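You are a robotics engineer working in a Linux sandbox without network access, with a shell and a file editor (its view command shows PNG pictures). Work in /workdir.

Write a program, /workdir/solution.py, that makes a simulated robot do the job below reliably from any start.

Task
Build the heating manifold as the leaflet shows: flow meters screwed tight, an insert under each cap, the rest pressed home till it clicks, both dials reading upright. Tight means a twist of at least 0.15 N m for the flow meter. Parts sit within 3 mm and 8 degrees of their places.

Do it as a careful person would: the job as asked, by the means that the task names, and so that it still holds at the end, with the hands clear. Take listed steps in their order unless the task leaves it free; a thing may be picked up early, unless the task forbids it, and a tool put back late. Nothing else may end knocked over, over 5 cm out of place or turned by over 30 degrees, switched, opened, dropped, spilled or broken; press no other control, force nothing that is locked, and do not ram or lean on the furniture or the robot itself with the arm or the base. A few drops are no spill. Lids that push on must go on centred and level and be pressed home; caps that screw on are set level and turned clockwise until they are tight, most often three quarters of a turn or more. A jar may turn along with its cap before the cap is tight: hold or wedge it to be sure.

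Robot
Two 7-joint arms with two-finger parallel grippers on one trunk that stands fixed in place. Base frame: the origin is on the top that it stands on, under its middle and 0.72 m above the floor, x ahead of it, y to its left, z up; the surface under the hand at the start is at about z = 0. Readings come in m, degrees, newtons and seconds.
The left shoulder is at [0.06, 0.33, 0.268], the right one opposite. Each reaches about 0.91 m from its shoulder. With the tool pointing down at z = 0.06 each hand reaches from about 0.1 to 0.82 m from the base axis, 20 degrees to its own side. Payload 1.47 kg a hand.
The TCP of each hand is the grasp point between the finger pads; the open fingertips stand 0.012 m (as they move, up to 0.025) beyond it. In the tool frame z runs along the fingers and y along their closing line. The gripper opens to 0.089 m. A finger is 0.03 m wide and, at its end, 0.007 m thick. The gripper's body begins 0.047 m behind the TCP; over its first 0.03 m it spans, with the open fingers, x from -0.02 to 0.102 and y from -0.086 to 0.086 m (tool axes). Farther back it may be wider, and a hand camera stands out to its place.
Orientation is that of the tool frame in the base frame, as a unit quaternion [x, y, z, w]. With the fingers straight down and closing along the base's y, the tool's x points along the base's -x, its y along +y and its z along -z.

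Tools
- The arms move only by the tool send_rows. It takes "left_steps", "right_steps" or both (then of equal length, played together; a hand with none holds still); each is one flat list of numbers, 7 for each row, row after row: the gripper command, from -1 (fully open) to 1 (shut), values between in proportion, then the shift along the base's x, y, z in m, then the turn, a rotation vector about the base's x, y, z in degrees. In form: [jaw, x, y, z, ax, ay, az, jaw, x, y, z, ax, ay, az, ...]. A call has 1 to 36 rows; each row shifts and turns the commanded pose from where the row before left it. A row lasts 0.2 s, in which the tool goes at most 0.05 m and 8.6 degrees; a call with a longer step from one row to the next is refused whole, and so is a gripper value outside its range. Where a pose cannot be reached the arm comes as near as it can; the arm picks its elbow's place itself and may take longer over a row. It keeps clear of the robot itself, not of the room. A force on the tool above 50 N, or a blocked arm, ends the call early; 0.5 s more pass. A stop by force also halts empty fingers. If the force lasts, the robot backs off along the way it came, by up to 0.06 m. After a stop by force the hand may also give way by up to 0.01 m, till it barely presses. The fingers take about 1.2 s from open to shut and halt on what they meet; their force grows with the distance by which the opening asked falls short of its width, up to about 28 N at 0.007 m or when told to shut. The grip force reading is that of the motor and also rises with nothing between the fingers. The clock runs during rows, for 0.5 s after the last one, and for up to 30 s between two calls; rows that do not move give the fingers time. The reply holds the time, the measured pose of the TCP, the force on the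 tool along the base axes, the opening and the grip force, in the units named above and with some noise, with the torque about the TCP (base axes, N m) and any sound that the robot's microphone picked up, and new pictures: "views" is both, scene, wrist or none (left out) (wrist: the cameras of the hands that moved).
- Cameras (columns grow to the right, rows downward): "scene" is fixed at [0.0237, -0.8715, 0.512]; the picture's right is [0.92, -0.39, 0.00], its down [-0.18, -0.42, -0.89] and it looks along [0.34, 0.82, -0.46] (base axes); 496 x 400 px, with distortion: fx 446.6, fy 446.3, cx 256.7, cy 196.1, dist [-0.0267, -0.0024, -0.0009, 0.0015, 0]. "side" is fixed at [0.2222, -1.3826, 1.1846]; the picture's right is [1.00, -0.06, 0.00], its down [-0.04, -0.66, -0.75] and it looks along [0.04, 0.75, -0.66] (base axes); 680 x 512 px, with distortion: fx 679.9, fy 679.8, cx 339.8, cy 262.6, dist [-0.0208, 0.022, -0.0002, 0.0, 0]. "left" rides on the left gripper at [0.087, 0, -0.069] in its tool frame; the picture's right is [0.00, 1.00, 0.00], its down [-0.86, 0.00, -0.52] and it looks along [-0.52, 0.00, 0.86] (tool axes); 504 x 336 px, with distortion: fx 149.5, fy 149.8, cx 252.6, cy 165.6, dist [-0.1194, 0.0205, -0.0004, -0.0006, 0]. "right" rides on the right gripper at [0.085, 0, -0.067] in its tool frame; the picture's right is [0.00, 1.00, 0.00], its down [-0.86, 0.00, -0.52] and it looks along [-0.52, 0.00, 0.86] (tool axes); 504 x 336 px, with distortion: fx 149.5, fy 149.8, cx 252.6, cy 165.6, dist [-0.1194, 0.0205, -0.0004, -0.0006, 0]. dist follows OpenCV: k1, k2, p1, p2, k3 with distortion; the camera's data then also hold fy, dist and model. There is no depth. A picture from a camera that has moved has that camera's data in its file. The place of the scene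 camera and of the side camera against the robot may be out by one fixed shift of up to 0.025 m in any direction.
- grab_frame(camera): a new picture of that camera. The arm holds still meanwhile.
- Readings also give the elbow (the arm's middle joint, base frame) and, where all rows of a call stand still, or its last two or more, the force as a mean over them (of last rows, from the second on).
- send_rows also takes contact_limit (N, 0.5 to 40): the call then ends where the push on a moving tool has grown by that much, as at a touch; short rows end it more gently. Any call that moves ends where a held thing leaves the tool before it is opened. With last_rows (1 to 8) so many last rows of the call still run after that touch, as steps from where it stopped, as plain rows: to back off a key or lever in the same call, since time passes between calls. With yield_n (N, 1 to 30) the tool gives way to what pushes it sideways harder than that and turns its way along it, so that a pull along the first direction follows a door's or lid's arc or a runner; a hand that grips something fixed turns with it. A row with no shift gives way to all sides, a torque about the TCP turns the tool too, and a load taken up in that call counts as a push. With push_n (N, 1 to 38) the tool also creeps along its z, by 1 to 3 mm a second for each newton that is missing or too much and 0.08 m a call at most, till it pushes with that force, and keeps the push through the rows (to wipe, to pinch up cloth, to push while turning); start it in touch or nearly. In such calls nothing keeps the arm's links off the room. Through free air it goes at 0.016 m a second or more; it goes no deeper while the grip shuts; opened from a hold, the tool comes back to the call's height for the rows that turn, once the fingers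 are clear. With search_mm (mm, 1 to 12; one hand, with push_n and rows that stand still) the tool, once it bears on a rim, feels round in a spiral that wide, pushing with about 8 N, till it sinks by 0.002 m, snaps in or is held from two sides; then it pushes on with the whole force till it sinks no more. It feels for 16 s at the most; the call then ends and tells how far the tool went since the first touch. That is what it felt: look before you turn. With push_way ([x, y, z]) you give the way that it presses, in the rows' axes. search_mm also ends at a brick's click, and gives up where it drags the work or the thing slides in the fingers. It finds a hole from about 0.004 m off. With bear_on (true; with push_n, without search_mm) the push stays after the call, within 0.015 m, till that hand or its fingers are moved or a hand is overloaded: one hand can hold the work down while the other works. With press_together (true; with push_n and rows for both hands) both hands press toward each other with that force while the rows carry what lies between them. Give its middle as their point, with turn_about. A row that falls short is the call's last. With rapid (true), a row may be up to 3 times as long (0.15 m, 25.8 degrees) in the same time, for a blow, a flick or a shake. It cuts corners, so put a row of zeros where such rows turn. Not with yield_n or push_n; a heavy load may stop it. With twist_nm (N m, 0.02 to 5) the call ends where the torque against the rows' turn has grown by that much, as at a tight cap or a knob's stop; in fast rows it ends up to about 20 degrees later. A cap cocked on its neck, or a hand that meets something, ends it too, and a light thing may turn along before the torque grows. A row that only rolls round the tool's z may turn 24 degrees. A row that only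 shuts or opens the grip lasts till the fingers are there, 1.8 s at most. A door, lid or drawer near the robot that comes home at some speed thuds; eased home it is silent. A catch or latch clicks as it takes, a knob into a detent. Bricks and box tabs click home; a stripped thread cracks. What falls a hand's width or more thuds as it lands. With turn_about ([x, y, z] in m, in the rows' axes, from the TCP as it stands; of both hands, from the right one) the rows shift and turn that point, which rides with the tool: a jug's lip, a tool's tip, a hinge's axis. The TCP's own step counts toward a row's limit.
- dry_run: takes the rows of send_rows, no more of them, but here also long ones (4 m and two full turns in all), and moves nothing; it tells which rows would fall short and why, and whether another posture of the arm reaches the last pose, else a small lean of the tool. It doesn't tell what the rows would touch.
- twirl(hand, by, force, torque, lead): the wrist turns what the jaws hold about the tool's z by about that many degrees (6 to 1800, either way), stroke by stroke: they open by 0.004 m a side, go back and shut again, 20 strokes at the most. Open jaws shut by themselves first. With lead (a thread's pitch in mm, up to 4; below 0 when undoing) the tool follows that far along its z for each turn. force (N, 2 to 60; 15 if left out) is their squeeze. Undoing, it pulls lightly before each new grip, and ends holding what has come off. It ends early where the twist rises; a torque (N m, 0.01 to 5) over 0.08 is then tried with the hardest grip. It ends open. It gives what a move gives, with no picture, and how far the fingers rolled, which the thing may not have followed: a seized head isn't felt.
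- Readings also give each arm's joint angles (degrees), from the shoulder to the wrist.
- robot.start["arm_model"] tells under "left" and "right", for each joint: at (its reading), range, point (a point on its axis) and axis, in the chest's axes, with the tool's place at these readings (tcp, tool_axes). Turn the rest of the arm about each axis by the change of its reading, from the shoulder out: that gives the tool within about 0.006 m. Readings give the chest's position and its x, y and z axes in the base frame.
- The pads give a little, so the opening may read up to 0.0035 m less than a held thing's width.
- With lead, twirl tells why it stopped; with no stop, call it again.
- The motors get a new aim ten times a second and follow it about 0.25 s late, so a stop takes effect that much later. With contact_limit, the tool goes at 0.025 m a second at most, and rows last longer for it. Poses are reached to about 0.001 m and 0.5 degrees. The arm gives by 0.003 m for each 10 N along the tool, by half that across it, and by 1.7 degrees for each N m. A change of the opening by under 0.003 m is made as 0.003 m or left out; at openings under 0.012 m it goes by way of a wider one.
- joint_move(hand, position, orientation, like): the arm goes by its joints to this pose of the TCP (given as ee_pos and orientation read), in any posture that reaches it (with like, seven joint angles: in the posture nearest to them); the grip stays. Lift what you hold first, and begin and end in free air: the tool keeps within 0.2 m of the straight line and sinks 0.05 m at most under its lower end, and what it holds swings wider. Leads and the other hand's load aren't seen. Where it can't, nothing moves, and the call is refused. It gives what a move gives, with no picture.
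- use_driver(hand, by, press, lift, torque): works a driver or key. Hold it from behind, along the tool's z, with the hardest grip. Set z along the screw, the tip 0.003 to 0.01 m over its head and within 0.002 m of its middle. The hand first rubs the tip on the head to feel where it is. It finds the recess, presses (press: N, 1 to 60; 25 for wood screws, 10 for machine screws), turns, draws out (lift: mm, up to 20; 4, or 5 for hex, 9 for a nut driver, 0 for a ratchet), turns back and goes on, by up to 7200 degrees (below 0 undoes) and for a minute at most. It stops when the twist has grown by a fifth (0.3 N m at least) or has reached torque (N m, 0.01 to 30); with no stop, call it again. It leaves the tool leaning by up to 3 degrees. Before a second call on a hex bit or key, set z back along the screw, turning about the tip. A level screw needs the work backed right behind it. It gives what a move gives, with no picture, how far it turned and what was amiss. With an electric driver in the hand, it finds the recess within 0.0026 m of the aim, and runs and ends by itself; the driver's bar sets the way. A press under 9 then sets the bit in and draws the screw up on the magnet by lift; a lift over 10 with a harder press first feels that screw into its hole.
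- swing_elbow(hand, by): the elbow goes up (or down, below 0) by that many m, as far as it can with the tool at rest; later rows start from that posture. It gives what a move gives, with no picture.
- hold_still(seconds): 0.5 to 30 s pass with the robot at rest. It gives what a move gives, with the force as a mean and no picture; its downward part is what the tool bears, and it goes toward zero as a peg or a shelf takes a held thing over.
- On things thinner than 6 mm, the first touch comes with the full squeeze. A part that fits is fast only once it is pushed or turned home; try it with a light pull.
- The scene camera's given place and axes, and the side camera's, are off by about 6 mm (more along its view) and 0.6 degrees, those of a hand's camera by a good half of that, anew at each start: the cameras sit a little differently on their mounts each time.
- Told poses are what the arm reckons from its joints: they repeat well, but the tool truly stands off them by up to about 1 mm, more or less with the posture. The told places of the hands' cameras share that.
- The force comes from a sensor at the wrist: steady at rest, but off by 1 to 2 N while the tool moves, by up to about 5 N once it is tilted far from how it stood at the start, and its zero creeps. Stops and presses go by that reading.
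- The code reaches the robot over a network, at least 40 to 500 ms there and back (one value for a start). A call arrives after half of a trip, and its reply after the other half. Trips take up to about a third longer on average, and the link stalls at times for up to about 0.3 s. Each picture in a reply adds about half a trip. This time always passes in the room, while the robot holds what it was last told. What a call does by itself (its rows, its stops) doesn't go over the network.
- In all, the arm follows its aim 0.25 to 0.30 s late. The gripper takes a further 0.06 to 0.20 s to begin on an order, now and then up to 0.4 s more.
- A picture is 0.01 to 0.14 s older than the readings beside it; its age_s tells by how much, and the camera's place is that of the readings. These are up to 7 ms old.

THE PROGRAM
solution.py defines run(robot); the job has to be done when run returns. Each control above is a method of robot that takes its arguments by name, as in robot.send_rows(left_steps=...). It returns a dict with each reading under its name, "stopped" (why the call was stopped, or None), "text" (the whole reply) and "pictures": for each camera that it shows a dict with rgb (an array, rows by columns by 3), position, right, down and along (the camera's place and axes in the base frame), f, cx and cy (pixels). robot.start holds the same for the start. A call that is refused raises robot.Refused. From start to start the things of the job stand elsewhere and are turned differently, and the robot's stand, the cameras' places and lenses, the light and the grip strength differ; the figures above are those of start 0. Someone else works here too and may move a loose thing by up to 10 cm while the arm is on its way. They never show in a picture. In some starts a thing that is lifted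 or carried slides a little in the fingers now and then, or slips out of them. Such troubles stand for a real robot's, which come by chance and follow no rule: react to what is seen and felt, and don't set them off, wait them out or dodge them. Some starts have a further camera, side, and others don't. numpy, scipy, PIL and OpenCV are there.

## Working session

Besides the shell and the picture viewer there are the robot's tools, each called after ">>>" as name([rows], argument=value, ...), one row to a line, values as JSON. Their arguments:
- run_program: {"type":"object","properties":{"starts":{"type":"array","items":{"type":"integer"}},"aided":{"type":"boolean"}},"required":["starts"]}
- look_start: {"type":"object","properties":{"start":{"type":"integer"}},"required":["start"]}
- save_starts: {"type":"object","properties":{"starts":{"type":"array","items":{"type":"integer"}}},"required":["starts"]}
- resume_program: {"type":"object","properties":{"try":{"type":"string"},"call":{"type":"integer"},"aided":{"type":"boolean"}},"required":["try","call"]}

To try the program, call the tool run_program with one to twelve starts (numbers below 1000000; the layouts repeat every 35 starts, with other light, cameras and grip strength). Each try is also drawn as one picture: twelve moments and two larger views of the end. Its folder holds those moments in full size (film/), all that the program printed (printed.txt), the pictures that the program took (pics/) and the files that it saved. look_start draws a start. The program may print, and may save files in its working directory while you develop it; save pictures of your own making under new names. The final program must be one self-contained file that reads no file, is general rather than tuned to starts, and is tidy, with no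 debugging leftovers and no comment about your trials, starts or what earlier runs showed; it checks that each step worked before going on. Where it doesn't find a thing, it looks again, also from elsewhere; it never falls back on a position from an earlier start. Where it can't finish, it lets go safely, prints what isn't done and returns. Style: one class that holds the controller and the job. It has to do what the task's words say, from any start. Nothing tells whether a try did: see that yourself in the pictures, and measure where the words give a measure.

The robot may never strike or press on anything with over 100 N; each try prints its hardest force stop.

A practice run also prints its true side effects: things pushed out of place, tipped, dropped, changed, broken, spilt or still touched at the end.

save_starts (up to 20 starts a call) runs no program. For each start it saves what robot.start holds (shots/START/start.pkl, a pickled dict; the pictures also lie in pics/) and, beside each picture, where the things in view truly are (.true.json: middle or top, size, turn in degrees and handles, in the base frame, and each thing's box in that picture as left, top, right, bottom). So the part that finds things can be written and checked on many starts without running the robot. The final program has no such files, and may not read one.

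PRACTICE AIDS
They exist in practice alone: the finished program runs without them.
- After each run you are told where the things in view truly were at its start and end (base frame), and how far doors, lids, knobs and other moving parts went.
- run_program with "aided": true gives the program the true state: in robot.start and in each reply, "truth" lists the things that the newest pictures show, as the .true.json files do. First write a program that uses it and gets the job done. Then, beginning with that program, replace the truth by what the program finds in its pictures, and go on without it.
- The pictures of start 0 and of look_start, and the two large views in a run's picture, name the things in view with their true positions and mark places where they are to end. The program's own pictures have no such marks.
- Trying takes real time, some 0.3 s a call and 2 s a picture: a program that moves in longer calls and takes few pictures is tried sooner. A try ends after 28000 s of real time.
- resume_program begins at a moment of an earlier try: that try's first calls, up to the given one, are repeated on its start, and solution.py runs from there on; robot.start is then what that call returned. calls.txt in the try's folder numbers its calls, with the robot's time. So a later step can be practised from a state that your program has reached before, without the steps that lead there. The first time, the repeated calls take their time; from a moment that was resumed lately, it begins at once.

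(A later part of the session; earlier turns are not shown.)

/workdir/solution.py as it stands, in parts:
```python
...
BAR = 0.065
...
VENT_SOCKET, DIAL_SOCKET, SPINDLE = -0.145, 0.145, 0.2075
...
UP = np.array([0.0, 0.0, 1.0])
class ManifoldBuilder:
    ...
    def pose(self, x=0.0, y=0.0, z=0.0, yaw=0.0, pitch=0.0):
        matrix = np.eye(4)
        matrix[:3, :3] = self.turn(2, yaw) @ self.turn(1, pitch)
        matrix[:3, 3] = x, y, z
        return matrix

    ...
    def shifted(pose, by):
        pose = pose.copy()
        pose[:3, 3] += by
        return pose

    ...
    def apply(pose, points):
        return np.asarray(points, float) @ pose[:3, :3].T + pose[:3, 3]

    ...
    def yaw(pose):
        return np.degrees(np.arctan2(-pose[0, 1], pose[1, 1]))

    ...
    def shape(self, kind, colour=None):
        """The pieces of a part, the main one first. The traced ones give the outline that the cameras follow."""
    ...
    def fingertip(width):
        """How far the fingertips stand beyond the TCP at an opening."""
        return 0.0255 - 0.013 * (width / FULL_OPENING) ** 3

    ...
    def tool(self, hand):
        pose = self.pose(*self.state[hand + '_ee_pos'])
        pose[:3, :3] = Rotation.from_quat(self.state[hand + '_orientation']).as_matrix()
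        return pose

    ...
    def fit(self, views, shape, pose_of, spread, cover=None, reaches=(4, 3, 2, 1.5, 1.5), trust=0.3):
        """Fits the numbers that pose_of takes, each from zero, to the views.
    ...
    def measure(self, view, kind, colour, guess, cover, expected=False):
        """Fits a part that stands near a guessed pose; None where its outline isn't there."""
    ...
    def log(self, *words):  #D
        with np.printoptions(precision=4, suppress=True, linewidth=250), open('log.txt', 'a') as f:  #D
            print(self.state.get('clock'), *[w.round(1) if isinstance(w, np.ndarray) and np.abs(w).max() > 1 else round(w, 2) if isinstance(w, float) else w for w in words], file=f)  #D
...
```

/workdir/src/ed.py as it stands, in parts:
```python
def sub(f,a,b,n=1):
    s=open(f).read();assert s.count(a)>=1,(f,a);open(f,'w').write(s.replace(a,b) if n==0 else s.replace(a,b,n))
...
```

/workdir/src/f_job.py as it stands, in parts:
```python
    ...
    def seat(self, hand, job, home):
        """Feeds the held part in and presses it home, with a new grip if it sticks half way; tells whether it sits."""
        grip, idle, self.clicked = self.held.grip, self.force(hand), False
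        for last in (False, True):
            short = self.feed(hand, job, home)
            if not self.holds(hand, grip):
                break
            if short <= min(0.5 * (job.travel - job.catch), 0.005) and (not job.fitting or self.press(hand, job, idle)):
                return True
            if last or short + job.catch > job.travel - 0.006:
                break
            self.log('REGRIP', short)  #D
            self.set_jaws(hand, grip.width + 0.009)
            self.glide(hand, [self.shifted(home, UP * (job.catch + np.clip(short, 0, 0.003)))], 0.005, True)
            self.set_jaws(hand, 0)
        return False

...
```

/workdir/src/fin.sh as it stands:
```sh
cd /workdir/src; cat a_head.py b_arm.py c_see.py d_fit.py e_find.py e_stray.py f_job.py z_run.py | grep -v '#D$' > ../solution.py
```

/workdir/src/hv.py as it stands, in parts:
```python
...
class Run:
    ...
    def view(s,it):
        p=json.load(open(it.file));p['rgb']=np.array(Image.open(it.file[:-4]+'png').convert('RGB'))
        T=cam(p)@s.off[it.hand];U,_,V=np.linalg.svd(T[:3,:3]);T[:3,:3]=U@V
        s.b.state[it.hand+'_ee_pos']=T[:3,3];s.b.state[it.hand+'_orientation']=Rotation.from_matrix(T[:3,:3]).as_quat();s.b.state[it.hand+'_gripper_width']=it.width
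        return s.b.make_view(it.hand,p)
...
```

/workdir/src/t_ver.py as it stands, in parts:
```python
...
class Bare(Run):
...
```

```bash
cd /workdir/src; cp ../bak/final_5aa82.py ../solution.py; python - <<'E'
import glob,re,numpy as np
rows=[]
for f in sorted(glob.glob('/workdir/runs/0*/log.txt')):
    kind=None;srch=False;reg=False
    for l in open(f):
        w=l.split()
        if len(w)>2 and w[1]=='place': kind=w[2];srch=reg=False
        if 'send_rows10s' in l: srch=True
        if 'REGRIP' in l: reg=True
        if len(w)>1 and (w[1]=='seated' or 'NOT SEATED' in l):
            n=[float(x) for x in re.findall(r'-?\d+\.?\d*(?:e-?\d+)?',l.split('[')[1])][:3] if '[' in l else None
            if n: rows.append((f.split('/')[-2],w[0],kind,'NOT' in l,srch,reg,round(float(np.hypot(*n[:2])),1),n[2]))
ok=[r for r in rows if not r[3]]
print(len(ok),np.percentile([r[6] for r in ok],[50,90,99,100]))
print('searched',sum(r[4] for r in ok),'regrip',sum(r[5] for r in ok))
for r in rows:
    if r[0]>'012' and (r[6]>3.5 or r[3] or r[5] or r[4]): print(r)
E
python - <<'E'
import sys;sys.path.insert(0,'/workdir/src')
from t_ver import *
r=Bare('/workdir/runs/042_start138');b=r.b
print(b.manifold[:2,3],b.mount)
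sh=b.shape('thermometer','red')
for k,g in ((76,(0.144,-0.459,0.006)),(77,(0.144,-0.459,0.006))):
    v=r.view(r.items[k]);m=b.measure(v,'thermometer','red',b.pose(*g),None,True);print(k,m.pose[:3,3].round(4),m.share,b.yaw(m.pose))
hold=np.linalg.inv(v.tool)@m.pose;v=r.view(r.items[78]);start=v.tool@hold;print('held by reckoning',start[:3,3].round(4),'seat',b.apply(b.manifold,(BAR,DIAL_SOCKET,0)).round(4))
ax=v.tool[:3,1];al=np.cross(ax,UP);pads=v.tool@b.pose(z=b.fingertip(0.04)-0.006)
for name,sp in (('down',(0.001,0.004,0,0)),('along',(0.001,0,0.004,0)),('both',(0.001,0.004,0.004,0)),('tip',(0.001,0,0,8)),('all',(0.001,0.004,0.004,8))):
    f=lambda n:b.shifted(pads@b.pose(pitch=n[3])@np.linalg.inv(pads)@start,n[0]*ax+n[1]*UP+n[2]*al)
    n,s,c=b.fit([v],sh,f,sp,None,(6,4,3,2,1.5,1.5));print(name,(n*(1000,1000,1000,1)).round(1),round(s,2),c,f(n)[:3,3].round(4))
E
```

```text
1225 [0.8 2.  3.8 6.1]
searched 633 regrip 2
('014_start7', '969.2', 'handle', True, True, False, 3.9, 16.2)
('014_start7', '987.2', 'handle', True, True, False, 4.6, 15.4)
('014_start7', '1004.0', 'handle', True, True, False, 4.9, 15.3)
('014_start7', '1020.8', 'handle', True, True, False, 7.6, 6.9)
('014_start7', '1037.7', 'handle', True, True, False, 5.2, 14.4)
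('014_start7', '1056.5', 'handle', True, True, False, 7.7, 6.8)
('016_start36', '187.1', 'flow', False, True, False, 0.3, 4.9)
('016_start36', '632.2', 'valve', False, True, False, 2.2, -0.5)
('016_start36', '695.6', 'cap', False, True, False, 1.2, -1.4)
('016_start36', '733.2', 'cap', False, True, False, 0.2, -0.6766)
('016_start36', '838.9', 'cap', False, True, False, 2.1, -2.4)
('016_start36', '883.9', 'air', False, True, False, 1.7, -1.1)
('016_start36', '915.0', 'air', False, True, False, 2.1, -1.1)
('016_start36', '948.5', 'thermometer', False, True, False, 2.0, -0.3)
('016_start36', '987.0', 'thermometer', False, True, False, 1.3, 0.0)
('016_start36', '1030.7', 'handle', False, True, False, 0.9, -0.0864)
('016_start36', '1076.0', 'handle', False, True, False, 0.5, -0.0177)
('016_start37', '194.6', 'flow', False, True, False, 1.1, 4.4)
('016_start37', '562.4', 'valve', False, True, False, 1.7, -0.7)
('016_start37', '614.2', 'valve', False, True, False, 2.2, -0.4)
('016_start37', '800.3', 'cap', False, True, False, 1.5, -0.3)
('016_start37', '1089.4', 'thermometer', False, True, False, 1.0, 4.1)
('016_start37', '1125.5', 'thermometer', False, True, False, 2.3, 0.0)
('016_start37', '1166.0', 'handle', False, True, False, 1.9, -0.2)
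('016_start37', '1203.9', 'handle', False, True, False, 2.0, -1.3)
('016_start39', '57.3', 'flow', False, True, False, 1.5, 4.7)
('016_start39', '192.1', 'flow', False, True, False, 0.6, 4.0)
('016_start39', '291.8', 'flow', False, True, False, 1.0, 4.8)
('016_start39', '405.4', 'flow', False, True, False, 0.9, 4.0)
('016_start39', '509.2', 'valve', False, True, False, 2.0, -0.7)
('016_start39', '550.2', 'valve', False, True, False, 1.0, -0.7933)
('016_start39', '660.9', 'cap', False, True, False, 1.5, -0.4)
('016_start39', '691.0', 'cap', False, True, False, 0.6, -0.3998)
('016_start39', '768.8', 'air', False, True, False, 1.0, -0.6994)
('016_start39', '810.7', 'air', False, True, False, 1.0, -0.8999)
('016_start39', '840.6', 'thermometer', False, True, False, 1.3, -0.9065)
('016_start39', '873.9', 'thermometer', False, True, False, 1.4, -0.6233)
('016_start39', '907.4', 'handle', False, True, False, 1.1, -0.9)
('016_start39', '941.8', 'handle', False, True, False, 1.6, 0.1)
('016_start40', '182.4', 'flow', False, True, False, 1.4, 3.4)
('016_start40', '416.6', 'flow', False, True, False, 1.7, 4.2)
('016_start40', '549.7', 'valve', False, True, False, 0.6, -1.2)
('016_start40', '673.3', 'cap', False, True, False, 0.9, -0.3002)
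('016_start40', '732.3', 'cap', False, True, False, 1.8, -1.4)
('016_start40', '785.2', 'cap', False, True, False, 1.9, -0.1)
('016_start40', '819.8', 'air', False, True, False, 1.2, -1.0)
('016_start40', '846.2', 'air', False, True, False, 2.3, -1.3)
('016_start40', '886.1', 'thermometer', False, True, False, 3.2, -0.7)
('016_start40', '931.3', 'thermometer', False, True, False, 3.0, -0.8)
('016_start40', '974.1', 'handle', False, True, False, 2.3, -0.1)
('016_start40', '1023.2', 'handle', False, True, False, 2.1, -0.8)
('016_start41', '83.2', 'flow', False, True, False, 1.0, 3.0)
('016_start41', '673.0', 'cap', False, True, False, 1.7, -0.2)
('016_start41', '762.2', 'cap', False, True, False, 2.4, -0.0)
('016_start41', '911.8', 'cap', False, True, False, 1.4, -1.1)
('016_start41', '950.6', 'air', False, True, False, 1.3, -1.0)
('016_start41', '981.4', 'air', False, True, False, 1.1, -1.4)
('016_start41', '1014.5', 'thermometer', False, True, False, 1.2, 0.1)
('016_start41', '1086.1', 'handle', False, True, False, 0.9, 0.0273)
('016_start41', '1122.2', 'handle', False, True, False, 0.2, -0.0001)
('016_start42', '197.4', 'flow', False, True, False, 2.1, 4.6)
('016_start42', '617.7', 'valve', False, True, False, 0.9, -0.6011)
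('016_start42', '670.6', 'valve', False, True, False, 1.8, -0.4)
('016_start42', '722.5', 'valve', False, True, False, 2.5, -0.8)
('016_start42', '896.5', 'cap', False, True, False, 2.1, 0.0)
('016_start42', '934.2', 'air', False, True, False, 1.3, -0.4)
('016_start42', '971.0', 'air', False, True, False, 0.8, -0.3938)
('016_start42', '1062.6', 'thermometer', False, True, False, 0.5, 0.3213)
('016_start42', '1114.4', 'handle', False, True, False, 1.6, -0.6)
('016_start42', '1165.8', 'handle', False, True, False, 1.2, 0.3051)
('016_start48', '70.0', 'flow', False, True, False, 1.7, 4.8)
('016_start48', '193.1', 'flow', False, True, False, 1.3, 4.7)
('016_start48', '460.1', 'flow', False, True, False, 2.3, 3.4)
('016_start48', '658.8', 'valve', False, True, False, 1.0, -0.5999)
('016_start48', '695.9', 'valve', False, True, False, 0.8, -0.6999)
('016_start48', '729.0', 'cap', False, True, False, 0.5, -1.2)
('016_start48', '767.8', 'cap', False, True, False, 1.4, -1.0)
('016_start48', '809.1', 'cap', False, True, False, 1.3, -0.7)
('016_start48', '922.0', 'air', False, True, False, 1.7, -0.7)
('016_start48', '968.6', 'thermometer', False, True, False, 1.6, -0.6)
('016_start48', '1011.8', 'thermometer', False, True, False, 1.3, -0.3)
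('016_start48', '1054.6', 'handle', False, True, False, 3.2, -0.6)
('016_start48', '1098.5', 'handle', False, True, False, 2.7, -0.7)
('016_start49', '67.2', 'flow', False, True, False, 0.6, 4.8)
('016_start49', '442.1', 'flow', False, True, False, 1.4, 3.5)
('016_start49', '611.8', 'valve', False, True, False, 0.9, -0.3998)
('016_start49', '651.0', 'valve', False, True, False, 1.5, -0.2)
('016_start49', '684.6', 'valve', False, True, False, 1.3, -0.8)
('016_start49', '716.1', 'cap', False, True, False, 0.2, -0.4931)
('016_start49', '828.3', 'cap', False, True, False, 0.5, -1.7)
('016_start49', '948.8', 'thermometer', False, True, False, 0.8, -0.0537)
('016_start49', '990.3', 'thermometer', False, True, False, 1.1, 0.0041)
('016_start49', '1036.7', 'handle', False, True, False, 1.1, -0.3)
('016_start49', '1076.1', 'handle', False, True, False, 1.0, -0.1289)
('016_start57', '105.1', 'flow', False, True, False, 1.5, 4.7)
('016_start57', '216.9', 'flow', False, True, False, 2.8, 4.7)
('016_start57', '328.4', 'flow', False, True, False, 4.5, 4.2)
('016_start57', '590.2', 'valve', False, True, False, 2.2, -0.6)
('016_start57', '692.3', 'valve', True, True, False, 6.6, 6.8)
('016_start57', '705.1', 'valve', True, True, False, 5.6, 7.8)
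('016_start57', '720.8', 'valve', True, True, False, 1.9, 5.6)
('016_start57', '812.5', 'cap', False, True, False, 0.3, -0.1225)
('016_start57', '934.6', 'air', False, True, False, 1.8, -1.0)
('016_start57', '967.2', 'air', False, True, False, 3.7, -1.2)
('016_start57', '1008.6', 'thermometer', False, True, False, 4.1, -0.0)
('016_start57', '1180.8', 'handle', False, True, False, 3.4, -0.3)
('016_start60', '204.3', 'flow', False, True, False, 1.6, 5.0)
('016_start60', '310.3', 'flow', False, True, False, 0.7, 3.6)
('016_start60', '437.2', 'flow', False, True, False, 1.8, 4.7)
('016_start60', '627.8', 'valve', False, True, False, 2.4, -0.8)
('016_start60', '663.5', 'valve', False, True, False, 2.2, -0.6)
('016_start60', '723.7', 'cap', False, True, False, 0.8, -0.8745)
('016_start60', '857.6', 'air', False, True, False, 1.6, -1.1)
('016_start60', '894.2', 'air', False, True, False, 1.1, -0.8)
('016_start60', '937.1', 'thermometer', False, True, False, 2.1, -0.1)
('016_start60', '986.7', 'thermometer', False, True, False, 1.4, 0.3)
('016_start60', '1027.3', 'handle', False, True, False, 1.8, -1.0)
('016_start60', '1069.7', 'handle', False, True, False, 1.6, 0.1)
('016_start63', '129.4', 'flow', False, True, False, 1.8, 4.3)
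('016_start63', '255.1', 'flow', False, True, False, 2.4, 4.9)
('016_start63', '421.1', 'flow', False, True, False, 0.9, 4.1)
('016_start63', '575.9', 'flow', False, True, False, 2.9, 4.8)
('016_start63', '722.3', 'valve', False, True, False, 2.3, -1.1)
('016_start63', '764.7', 'valve', False, True, False, 2.8, -0.6)
('016_start63', '804.4', 'valve', False, True, False, 1.9, -0.3)
('016_start63', '872.7', 'valve', False, True, False, 4.4, -0.6)
('016_start63', '905.0', 'cap', True, True, False, 0.1, 6.9)
('016_start63', '929.4', 'cap', False, True, False, 4.6, -1.0)
('016_start63', '967.2', 'cap', False, True, False, 2.4, -0.6)
('016_start63', '1002.8', 'cap', False, True, False, 2.3, -0.7)
('016_start63', '1040.1', 'cap', False, True, False, 1.8, -0.4)
('016_start63', '1082.0', 'air', False, True, False, 3.0, -0.7)
('016_start63', '1139.8', 'air', False, True, False, 1.4, -0.6)
('016_start63', '1223.3', 'thermometer', False, True, False, 1.1, 0.2997)
('016_start63', '1276.4', 'handle', False, True, False, 2.9, -0.8)
('016_start63', '1320.4', 'handle', False, True, False, 0.9, 0.1003)
('016_start67', '116.4', 'flow', False, True, False, 1.8, 3.4)
('016_start67', '577.2', 'valve', False, True, False, 2.2, -0.4)
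('016_start67', '673.8', 'valve', False, True, False, 0.9, 0.2)
('016_start67', '763.5', 'cap', False, True, False, 0.6, -0.3104)
('016_start67', '897.6', 'air', False, True, False, 0.8, -0.5003)
('016_start67', '1047.9', 'thermometer', False, True, False, 1.9, -0.2)
('016_start67', '1087.1', 'thermometer', False, True, False, 2.1, 0.1)
('016_start67', '1123.6', 'handle', False, True, False, 2.1, -0.2)
('016_start67', '1160.6', 'handle', False, True, False, 2.2, -0.6)
('018_start0', '97.0', 'flow', False, True, False, 1.5, 4.6)
('018_start0', '829.4', 'flow', False, True, False, 0.8, 4.6)
('018_start0', '947.6', 'valve', False, True, False, 1.6, -0.7)
('018_start0', '1246.5', 'valve', False, True, False, 1.5, -0.9)
('018_start0', '1549.9', 'cap', False, True, False, 0.8, -0.1012)
('018_start0', '1709.8', 'cap', False, True, False, 1.7, -1.2)
('018_start0', '1761.7', 'cap', False, True, False, 0.8, -0.199)
('018_start0', '1940.7', 'air', False, True, False, 1.9, -0.7)
('018_start0', '2186.0', 'thermometer', False, True, False, 2.3, -0.3)
('018_start0', '2232.9', 'thermometer', False, True, False, 2.0, 0.0)
('018_start0', '2279.8', 'handle', False, True, False, 2.4, 0.0)
('018_start13', '62.4', 'flow', False, True, False, 0.4, 5.3)
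('018_start13', '266.6', 'flow', False, True, False, 1.4, 4.7)
('018_start13', '462.2', 'flow', False, True, False, 2.4, 0.6)
('018_start13', '1306.2', 'cap', False, True, False, 1.1, -1.4)
('018_start13', '1335.5', 'cap', False, True, False, 0.6, -0.8622)
('018_start13', '1406.6', 'cap', False, True, False, 1.0, -0.6774)
('018_start13', '1442.7', 'air', False, True, False, 2.9, -0.2)
('018_start13', '2197.2', 'thermometer', False, True, False, 1.0, -0.5194)
('018_start13', '2236.7', 'handle', False, True, False, 1.4, -0.3335)
('018_start26', '844.5', 'valve', False, True, False, 1.6, -0.8)
('018_start26', '873.8', 'cap', False, True, False, 0.4, -0.5002)
('018_start26', '942.0', 'cap', False, True, False, 1.6, -1.0)
('018_start26', '1005.0', 'air', False, True, False, 1.3, -0.6)
('018_start26', '1841.2', 'handle', False, True, False, 1.1, -0.1)
('018_start26', '2122.8', 'cap', True, True, False, 5.4, 24.5)
('018_start26', '2147.3', 'cap', True, True, False, 7.1, 24.4)
('018_start26', '2221.9', 'cap', True, True, False, 6.3, 25.0)
('018_start26', '2248.3', 'cap', True, True, False, 5.6, 24.9)
('018_start26', '2308.4', 'cap', True, True, False, 5.1, 24.8)
('018_start26', '2331.9', 'cap', True, True, False, 6.6, 24.6)
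('018_start26', '2398.2', 'cap', True, True, False, 6.5, 24.3)
('018_start26', '2421.5', 'cap', True, True, False, 1.9, 24.3)
('018_start26', '2479.8', 'cap', True, True, False, 7.1, 24.6)
('018_start26', '2503.7', 'cap', True, True, False, 6.7, 24.7)
('018_start3', '412.6', 'flow', False, True, False, 0.1, 3.9)
('018_start3', '544.2', 'flow', False, True, False, 0.6, 3.8)
('018_start3', '813.8', 'valve', False, True, False, 1.7, -0.5)
('018_start3', '1148.2', 'cap', False, True, False, 0.6, -0.1011)
('018_start3', '1316.2', 'cap', False, True, False, 0.5, -1.2)
('018_start3', '1349.9', 'air', False, True, False, 1.9, -0.4)
('018_start3', '2057.7', 'thermometer', False, True, False, 2.0, 0.1)
('018_start3', '2099.1', 'handle', False, True, False, 1.5, -0.4)
('019_start71', '64.7', 'flow', False, True, False, 1.5, 4.5)
('019_start71', '314.6', 'flow', False, True, False, 1.6, 4.6)
('019_start71', '440.3', 'flow', False, True, False, 2.0, 4.7)
('019_start71', '594.3', 'valve', False, True, False, 2.1, -0.7)
('019_start71', '629.8', 'valve', False, True, False, 0.7, -0.6998)
('019_start71', '687.5', 'cap', False, True, False, 1.2, -0.1)
('019_start71', '719.4', 'cap', False, True, False, 0.9, -0.001)
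('019_start71', '748.3', 'cap', False, True, False, 1.3, -0.3)
('019_start71', '788.7', 'cap', False, True, False, 1.8, -0.3)
('019_start71', '854.4', 'air', False, True, False, 0.8, -0.5)
('019_start71', '885.5', 'thermometer', False, True, False, 1.3, 0.0002)
('019_start71', '920.7', 'thermometer', False, True, False, 1.1, 0.1015)
('019_start71', '958.2', 'handle', False, True, False, 1.2, -0.3)
('019_start71', '994.4', 'handle', False, True, False, 1.7, 0.2)
('019_start73', '91.1', 'flow', False, True, False, 2.0, 3.9)
('019_start73', '232.9', 'flow', False, True, False, 2.3, 3.7)
('019_start73', '363.1', 'flow', False, True, False, 1.9, 4.7)
('019_start73', '499.2', 'flow', False, True, False, 2.1, 4.1)
('019_start73', '618.4', 'valve', False, True, False, 2.1, -0.6)
('019_start73', '664.4', 'valve', False, True, False, 2.3, -0.7)
('019_start73', '740.0', 'valve', False, True, False, 1.3, -0.6)
('019_start73', '779.7', 'cap', False, True, False, 1.5, -0.5)
('019_start73', '818.4', 'cap', False, True, False, 2.0, -0.4)
('019_start73', '853.0', 'cap', False, True, False, 2.2, -0.9)
('019_start73', '893.1', 'cap', False, True, False, 1.3, -1.2)
('019_start73', '933.8', 'air', False, True, False, 1.7, -0.7)
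('019_start73', '973.2', 'air', False, True, False, 1.5, -0.9)
('019_start73', '1023.0', 'thermometer', False, True, False, 2.0, -0.0)
('019_start73', '1070.8', 'thermometer', False, True, False, 1.0, -0.5)
('019_start73', '1113.1', 'handle', False, True, False, 2.2, -0.6)
('019_start73', '1159.4', 'handle', False, True, False, 2.5, -0.3)
('019_start74', '661.3', 'valve', False, True, False, 0.9, -0.7995)
('019_start74', '726.1', 'valve', False, True, False, 0.5, -0.6001)
('019_start74', '787.4', 'valve', False, True, False, 0.9, -0.6022)
('019_start74', '844.1', 'cap', False, True, False, 0.3, -0.2243)
('019_start74', '873.5', 'cap', False, True, False, 0.9, -0.1983)
('019_start74', '1284.4', 'air', False, True, False, 1.1, -0.5)
('019_start74', '1430.2', 'thermometer', False, True, False, 2.2, -0.7)
('019_start74', '1464.9', 'thermometer', False, True, False, 0.8, 0.2994)
('019_start74', '1499.7', 'handle', False, True, False, 1.4, -0.2)
('019_start74', '1536.5', 'handle', False, True, False, 0.8, -0.4507)
< truncated lines 232-442 >
...tart37', '418.7', 'flow', False, True, False, 1.1, 4.9)
('027_start37', '736.5', 'valve', False, True, False, 0.7, -0.7996)
('027_start37', '898.2', 'cap', False, True, False, 1.6, -0.2)
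('027_start37', '931.4', 'air', False, True, False, 2.0, -0.2)
('027_start37', '976.1', 'air', False, True, False, 1.4, -0.5)
('027_start37', '1011.0', 'thermometer', False, True, False, 1.8, 0.0)
('027_start37', '1054.3', 'thermometer', False, True, False, 3.3, -0.1)
('027_start37', '1099.0', 'handle', False, True, False, 1.5, -0.4)
('027_start37', '1137.6', 'handle', False, True, False, 2.7, -0.9)
('027_start57', '91.6', 'flow', False, True, False, 3.8, 3.9)
('027_start57', '215.9', 'flow', False, True, False, 2.4, 4.4)
('027_start57', '331.7', 'flow', False, True, False, 2.5, 3.9)
('027_start57', '572.4', 'valve', False, True, False, 2.4, -0.7)
('027_start57', '621.9', 'valve', True, True, True, 2.5, 6.6)
('027_start57', '746.6', 'valve', False, True, False, 2.7, -0.8)
('027_start57', '778.1', 'cap', False, True, False, 2.1, -0.1)
('027_start57', '806.1', 'cap', False, True, False, 2.7, -1.0)
('027_start57', '849.3', 'cap', False, True, False, 4.8, -0.1)
('027_start57', '918.1', 'cap', False, True, False, 1.0, -0.6)
('027_start57', '948.3', 'air', False, True, False, 2.1, -0.4)
('027_start57', '977.0', 'air', False, True, False, 1.5, -0.5)
('027_start57', '1018.5', 'thermometer', False, True, False, 3.9, -1.1)
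('027_start57', '1056.1', 'thermometer', False, True, False, 1.6, 0.3)
('027_start57', '1094.0', 'handle', False, True, False, 0.8, 0.2)
('027_start67', '94.0', 'flow', False, True, False, 2.1, 4.9)
('027_start67', '437.0', 'flow', False, True, False, 1.5, 3.5)
('027_start67', '562.6', 'valve', False, True, False, 1.9, -0.4)
('027_start67', '747.0', 'cap', False, True, False, 0.4, -0.0011)
('027_start67', '784.6', 'cap', False, True, False, 0.4, 0.0021)
('027_start67', '870.6', 'air', False, True, False, 1.6, -0.7)
('027_start67', '910.8', 'thermometer', False, True, False, 2.0, -0.5)
('027_start67', '952.6', 'thermometer', False, True, False, 1.9, 0.1)
('027_start67', '989.1', 'handle', False, True, False, 2.1, -1.4)
('027_start67', '1026.2', 'handle', False, True, False, 1.3, -0.3)
('027_start74', '66.2', 'flow', False, True, False, 0.3, 3.2)
('027_start74', '197.9', 'flow', False, True, False, 0.3, 3.0)
('027_start74', '331.5', 'flow', False, True, False, 0.5, 3.4)
('027_start74', '464.4', 'flow', False, True, False, 1.1, 4.5)
('027_start74', '574.2', 'valve', False, True, False, 2.8, -0.7)
('027_start74', '680.2', 'valve', False, True, False, 0.2, -0.8012)
('027_start74', '743.6', 'valve', False, True, False, 1.3, -0.4)
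('027_start74', '837.8', 'cap', False, True, False, 1.2, -0.5)
('027_start74', '899.6', 'cap', False, True, False, 1.7, -0.3)
('027_start74', '937.0', 'air', False, True, False, 1.4, -0.5)
('027_start74', '970.7', 'air', False, True, False, 1.1, -0.5)
('027_start74', '1003.9', 'thermometer', False, True, False, 1.2, -0.2)
('027_start74', '1040.4', 'thermometer', False, True, False, 1.0, -0.4107)
('027_start74', '1079.8', 'handle', False, True, False, 1.2, -0.7)
('027_start74', '1114.4', 'handle', False, True, False, 1.4, -0.7)
('027_start84', '182.3', 'flow', False, True, False, 1.0, 3.9)
('027_start84', '310.2', 'flow', False, True, False, 1.1, 4.5)
('027_start84', '576.7', 'flow', False, True, False, 0.7, 4.9)
('027_start84', '924.5', 'valve', False, True, False, 0.3, -1.2)
('027_start84', '1421.6', 'cap', False, True, False, 0.9, -0.541)
('027_start84', '1510.3', 'air', False, True, False, 1.4, -0.6)
('027_start84', '1543.8', 'air', False, True, False, 1.7, -0.4)
('027_start84', '1580.5', 'thermometer', False, True, False, 1.4, -0.0066)
('027_start84', '1688.2', 'handle', False, True, False, 0.2, 0.3)
('028_start57', '95.6', 'flow', False, True, False, 4.5, 4.4)
('028_start57', '215.1', 'flow', False, True, False, 3.7, 3.6)
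('028_start57', '338.3', 'flow', False, True, False, 2.6, 4.2)
('028_start57', '453.7', 'flow', False, True, False, 3.1, 5.1)
('028_start57', '581.2', 'valve', False, True, False, 3.7, -0.6)
('028_start57', '654.4', 'valve', False, True, False, 4.2, -0.9)
('028_start57', '690.5', 'valve', False, True, False, 4.9, -0.2)
('028_start57', '724.7', 'valve', False, True, False, 3.7, -1.2)
('028_start57', '753.9', 'cap', False, True, False, 2.7, -0.1)
('028_start57', '781.2', 'cap', False, True, False, 3.0, -0.1)
('028_start57', '836.0', 'cap', False, True, True, 4.3, -1.1)
('028_start57', '892.8', 'cap', False, True, False, 0.8, -0.6993)
('028_start57', '923.6', 'air', False, True, False, 1.9, -0.7)
('028_start57', '1045.1', 'air', False, True, False, 1.6, -0.4)
('028_start57', '1087.8', 'thermometer', False, True, False, 4.1, -0.1)
('028_start57', '1127.1', 'thermometer', False, True, False, 1.6, 0.4)
('028_start57', '1166.8', 'handle', False, True, False, 0.8, 0.0446)
('028_start57', '1200.6', 'handle', False, True, False, 0.8, -1.4)
('028_start84', '63.7', 'flow', False, True, False, 1.2, 4.7)
('028_start84', '193.7', 'flow', False, True, False, 0.8, 4.9)
('028_start84', '328.9', 'flow', False, True, False, 0.5, 4.2)
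('028_start84', '431.0', 'flow', False, True, False, 0.6, 4.7)
('028_start84', '594.0', 'valve', False, True, False, 0.9, -0.3992)
('028_start84', '719.2', 'cap', False, True, False, 1.3, -0.1)
('028_start84', '747.7', 'cap', False, True, False, 1.0, -0.0542)
('028_start84', '783.9', 'cap', False, True, False, 0.8, -0.1757)
('028_start84', '906.0', 'air', False, True, False, 1.3, -0.6)
('028_start84', '937.5', 'air', False, True, False, 1.8, -0.5)
('028_start84', '973.4', 'thermometer', False, True, False, 0.7, -0.1731)
('028_start84', '1011.6', 'thermometer', False, True, False, 0.6, 0.0064)
('028_start84', '1049.7', 'handle', False, True, False, 0.7, -0.5093)
('028_start84', '1087.9', 'handle', False, True, False, 0.5, -0.1443)
('028_start97', '287.3', 'flow', False, True, False, 1.1, 4.5)
('028_start97', '418.1', 'flow', False, True, False, 2.5, 3.9)
('028_start97', '542.0', 'valve', False, True, False, 0.1, -0.7019)
('028_start97', '580.1', 'valve', False, True, False, 1.2, -0.6)
('028_start97', '625.1', 'valve', False, True, False, 1.9, -0.3)
('028_start97', '679.9', 'cap', False, True, False, 0.9, -0.7982)
('028_start97', '707.9', 'cap', False, True, False, 2.3, -1.4)
('028_start97', '733.9', 'cap', False, True, False, 0.7, 0.0004)
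('028_start97', '767.5', 'cap', False, True, False, 1.8, -0.9)
('028_start97', '867.5', 'thermometer', False, True, False, 2.7, -1.2)
('028_start97', '916.4', 'thermometer', False, True, False, 1.4, -0.6)
('028_start97', '997.0', 'handle', False, True, False, 1.2, -0.0)
('031_start57', '155.5', 'thermometer', False, True, False, 1.8, -0.1)
('035_start127', '309.6', 'flow', False, True, False, 0.5, 4.7)
('035_start127', '555.1', 'valve', False, True, False, 1.6, -0.4)
('035_start127', '592.6', 'valve', False, True, False, 1.6, -0.6)
('035_start127', '665.7', 'valve', False, True, False, 1.0, -0.5998)
('035_start127', '722.6', 'cap', False, True, False, 0.6, -0.0413)
('035_start127', '760.0', 'cap', False, True, False, 0.4, 0.2016)
('035_start127', '817.1', 'cap', False, True, False, 1.0, 0.2003)
('035_start127', '853.7', 'air', False, True, False, 0.8, -0.2994)
('035_start127', '919.2', 'thermometer', False, True, False, 0.7, -0.6259)
('035_start127', '1021.3', 'handle', False, True, False, 0.7, -0.6108)
('038_start13', '74.6', 'flow', False, True, False, 1.2, 4.6)
('038_start13', '315.2', 'flow', False, True, False, 1.4, 5.1)
('038_start13', '1221.4', 'valve', False, True, False, 0.2, -1.0)
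('038_start28', '60.7', 'flow', False, True, False, 0.7, 5.0)
('038_start28', '176.7', 'flow', False, True, False, 1.7, 5.1)
('038_start28', '421.3', 'flow', False, True, False, 0.9, 3.8)
('038_start28', '666.4', 'valve', False, True, False, 1.4, -0.9)
('038_start28', '740.7', 'valve', False, True, False, 2.8, 1.8)
('038_start28', '1019.1', 'valve', False, True, False, 1.6, -1.1)
('038_start28', '1330.9', 'valve', False, True, False, 0.4, -0.9009)
('038_start3', '80.8', 'flow', False, True, False, 0.6, 3.7)
('038_start3', '638.3', 'valve', False, True, False, 0.3, -1.7)
('038_start3', '771.3', 'valve', False, True, False, 0.9, -0.6)
('038_start33', '66.0', 'flow', False, True, False, 1.6, 4.3)
('038_start33', '183.6', 'flow', False, True, False, 1.6, 4.2)
('038_start33', '303.9', 'flow', False, True, False, 1.9, 4.5)
('038_start33', '428.5', 'flow', False, True, False, 1.7, 4.6)
('038_start33', '643.6', 'valve', False, True, False, 2.0, -0.3)
('038_start33', '777.3', 'valve', False, True, False, 1.7, -0.6)
('038_start33', '869.8', 'valve', False, True, False, 2.1, -0.2)
('038_start33', '1003.3', 'valve', False, True, False, 1.6, -0.4)
('038_start8', '68.2', 'flow', False, True, False, 0.7, 4.4)
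('038_start8', '324.3', 'flow', False, True, False, 0.9, 3.8)
('038_start8', '873.0', 'valve', False, True, False, 2.3, -0.8)
('038_start8', '1015.2', 'valve', False, True, False, 1.8, -0.5)
('039_start13', '185.1', 'flow', False, True, False, 0.8, 4.8)
('039_start13', '302.3', 'flow', False, True, False, 1.0, 5.1)
('039_start13', '432.9', 'flow', False, True, False, 1.1, 4.6)
('039_start13', '655.2', 'valve', False, True, False, 1.5, -0.6)
('039_start3', '707.3', 'valve', False, True, False, 1.0, -0.8002)
('039_start3', '843.6', 'valve', False, True, False, 0.5, -0.3)
('040_start22', '107.0', 'flow', False, True, False, 1.5, 4.2)
('040_start22', '346.6', 'flow', False, True, False, 1.1, 4.6)
('040_start22', '570.5', 'flow', False, True, False, 0.6, 4.7)
('040_start22', '751.8', 'valve', False, True, False, 1.7, -0.6)
('040_start22', '821.1', 'valve', False, True, False, 1.6, -0.6)
('040_start22', '864.0', 'valve', False, True, False, 1.8, -0.6)
('040_start22', '895.2', 'cap', False, True, False, 0.7, -0.7932)
('040_start22', '924.8', 'cap', False, True, False, 1.1, -0.7422)
('040_start22', '1073.5', 'cap', False, True, False, 1.1, -0.1)
('040_start22', '1146.4', 'cap', False, True, False, 0.6, -1.0)
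('040_start22', '1180.1', 'air', False, True, False, 1.2, -0.4015)
('040_start22', '1782.0', 'thermometer', False, True, False, 2.5, -0.7)
('040_start22', '1869.4', 'thermometer', False, True, False, 1.1, -2.7)
('040_start22', '1918.7', 'handle', False, True, False, 0.4, 0.2003)
('040_start22', '1988.4', 'handle', False, True, False, 1.5, 0.2)
('040_start28', '176.6', 'flow', False, True, False, 1.4, 4.3)
('040_start28', '293.2', 'flow', False, True, False, 0.5, 5.0)
('040_start28', '561.7', 'flow', False, True, False, 1.3, 5.3)
('040_start28', '711.8', 'valve', False, True, False, 0.7, -0.6999)
('040_start28', '746.5', 'valve', False, True, False, 0.9, -1.6)
('040_start28', '823.9', 'valve', False, True, False, 1.4, -1.1)
('040_start28', '877.9', 'cap', False, True, False, 0.4, -0.1103)
('040_start28', '904.8', 'cap', False, True, False, 1.4, -0.4)
('040_start28', '931.9', 'cap', False, True, False, 1.1, -1.1)
('040_start28', '959.4', 'cap', False, True, False, 0.4, -1.9)
('040_start28', '1048.5', 'air', False, True, False, 1.0, -0.2)
('040_start28', '1451.1', 'thermometer', False, True, False, 1.7, 0.0)
('040_start28', '1639.3', 'handle', False, True, False, 0.4, -0.217)
('040_start28', '1769.0', 'handle', False, True, False, 0.1, 2.5)
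('040_start3', '885.4', 'cap', False, True, False, 2.0, -0.1)
('040_start3', '1187.5', 'air', False, True, False, 3.5, -0.5)
('040_start3', '1219.3', 'air', False, True, False, 2.2, -0.4)
('040_start3', '1320.5', 'thermometer', False, True, False, 0.8, -0.2999)
('040_start3', '1364.1', 'thermometer', False, True, False, 0.6, 0.0999)
('040_start3', '1503.0', 'handle', False, True, False, 1.3, -0.9)
('040_start3', '1547.9', 'handle', True, True, False, 0.5, 9.7)
('040_start3', '1616.2', 'handle', False, True, False, 0.9, -0.2993)
('041_start28', '491.1', 'flow', False, True, False, 1.4, 3.3)
('041_start28', '697.9', 'valve', False, True, False, 0.6, -0.5991)
('041_start28', '849.9', 'valve', False, True, False, 1.4, -0.7)
('041_start28', '902.4', 'valve', False, True, False, 2.0, -1.4)
('041_start28', '931.3', 'cap', False, True, False, 0.9, -0.2142)
('041_start28', '958.7', 'cap', False, True, False, 1.1, 0.099)
('041_start28', '984.0', 'cap', False, True, False, 1.1, -0.5092)
('041_start28', '1046.7', 'cap', False, True, False, 0.6, -0.1958)
('041_start28', '1082.7', 'air', False, True, False, 1.7, -0.4)
('041_start28', '1137.6', 'air', True, True, False, 3.4, 13.7)
('041_start28', '1162.0', 'air', True, True, False, 5.1, 12.8)
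('041_start28', '1323.1', 'thermometer', False, True, False, 0.8, -0.7572)
('041_start28', '1363.1', 'thermometer', False, True, False, 1.9, 0.0)
('041_start28', '1402.9', 'handle', False, True, False, 1.4, -0.1)
('041_start5', '69.0', 'flow', False, True, False, 1.5, 3.3)
('041_start5', '185.4', 'flow', False, True, False, 1.1, 4.3)
('041_start5', '623.8', 'valve', False, True, False, 1.9, 0.2)
('041_start5', '836.6', 'valve', False, True, False, 1.8, -0.5)
('041_start5', '872.5', 'valve', False, True, False, 1.0, -0.6988)
('041_start5', '909.2', 'valve', False, True, False, 1.9, -0.9)
('041_start5', '976.0', 'cap', False, True, False, 1.1, -0.7112)
('041_start5', '1039.0', 'cap', False, True, False, 0.5, -0.7719)
('041_start5', '1076.2', 'cap', False, True, False, 1.5, -0.7)
('041_start5', '1127.9', 'air', False, True, False, 2.0, -1.0)
('041_start5', '2049.6', 'thermometer', False, True, False, 1.4, -0.7)
('041_start5', '2095.4', 'thermometer', False, True, False, 2.0, -0.3)
('041_start5', '2199.3', 'handle', False, True, True, 1.0, -0.0897)
('041_start5', '2237.6', 'handle', False, True, False, 1.2, -0.5)
('041_start5', '2440.9', 'air', False, True, False, 0.7, -0.8988)
('043_start138', '459.1', 'flow', False, True, False, 1.1, 4.2)
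('043_start138', '737.0', 'cap', False, True, False, 1.7, 0.1)
('043_start138', '830.0', 'cap', False, True, False, 1.1, -1.0)
('043_start138', '876.5', 'cap', False, True, False, 1.4, -1.6)
('043_start138', '913.6', 'air', False, True, False, 2.0, -0.7)
('043_start138', '948.0', 'air', False, True, False, 2.4, -0.9)
('043_start138', '989.9', 'thermometer', False, True, False, 1.6, -0.1)
('043_start138', '1038.7', 'thermometer', False, True, False, 1.4, 0.1)
('043_start138', '1129.1', 'handle', False, True, False, 1.0, -0.2475)
[ 0.3229 -0.0919] {'right': array([-0.0012, -0.0023, -0.0029, -0.0046, -0.0024,  0.0011]), 'left': array([-0.0027, -0.0031,  0.0032, -0.0047, -0.002 , -0.0003])}
76 [ 0.1429 -0.4585  0.006 ] 1.0 8.0
77 [ 0.1432 -0.4586  0.006 ] 0.8611111111111112 8.0
held by reckoning [0.3876 0.0522 0.1051] seat [0.3878 0.0531 0.    ]
down [-0.3 -6.7  0.   0. ] 0.42 109 [0.3874 0.0525 0.0984]
along [-0.9  0.  -7.7  0. ] 0.41 111 [0.3933 0.0575 0.1051]
both [-1.2 -4.7 -2.8  0. ] 0.57 111 [0.3892 0.0549 0.1004]
tip [-0.3  0.   0.   5. ] 0.19 106 [0.3896 0.0541 0.1051]
all [-1.1 -0.7 -6.1 -6.5] 0.59 115 [0.3891 0.0547 0.1047]
```

```bash
cd /workdir/src; python - <<'E'
from ed import sub
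sub('f_job.py','''            if last or short + job.catch > job.travel - 0.006:
                break
''','''            # Only a part that is well inside its hole, and hasn't slid down beside it, may be let go.
            if last or short + job.catch > job.travel - 0.006 or np.hypot(*(self.tool(hand) - home)[:2, 3]) > 0.006:
                break
''')
E
sed -n '/def seat/,/def install/p' f_job.py; mkdir -p ../bak/v25; cp a_head.py b_arm.py c_see.py d_fit.py e_find.py e_stray.py f_job.py ../bak/v25/; sh fin.sh; python lint.py ../solution.py; grep -c '#D' ../solution.py; awk 'length>120' ../solution.py | wc -l; diff ../bak/final_5aa82.py ../solution.py; md5sum ../solution.py
```

```text
    def seat(self, hand, job, home):
        """Feeds the held part in and presses it home, with a new grip if it sticks half way; tells whether it sits."""
        grip, idle, self.clicked = self.held.grip, self.force(hand), False
        for last in (False, True):
            short = self.feed(hand, job, home)
            if not self.holds(hand, grip):
                break
            if short <= min(0.5 * (job.travel - job.catch), 0.005) and (not job.fitting or self.press(hand, job, idle)):
                return True
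            # Only a part that is well inside its hole, and hasn't slid down beside it, may be let go.
            if last or short + job.catch > job.travel - 0.006 or np.hypot(*(self.tool(hand) - home)[:2, 3]) > 0.006:
                break
            self.log('REGRIP', short)  #D
            self.set_jaws(hand, grip.width + 0.009)
            self.glide(hand, [self.shifted(home, UP * (job.catch + np.clip(short, 0, 0.003)))], 0.005, True)
            self.set_jaws(hand, 0)
        return False

    def install(self, job):
dups set() methods 136
0
0
1547c1547,1548
<             if last or short + job.catch > job.travel - 0.006:
---
>             # Only a part that is well inside its hole, and hasn't slid down beside it, may be let go.
>             if last or short + job.catch > job.travel - 0.006 or np.hypot(*(self.tool(hand) - home)[:2, 3]) > 0.006:
217dd7eda4764d9d3e739f00448b2b5d  ../solution.py
```

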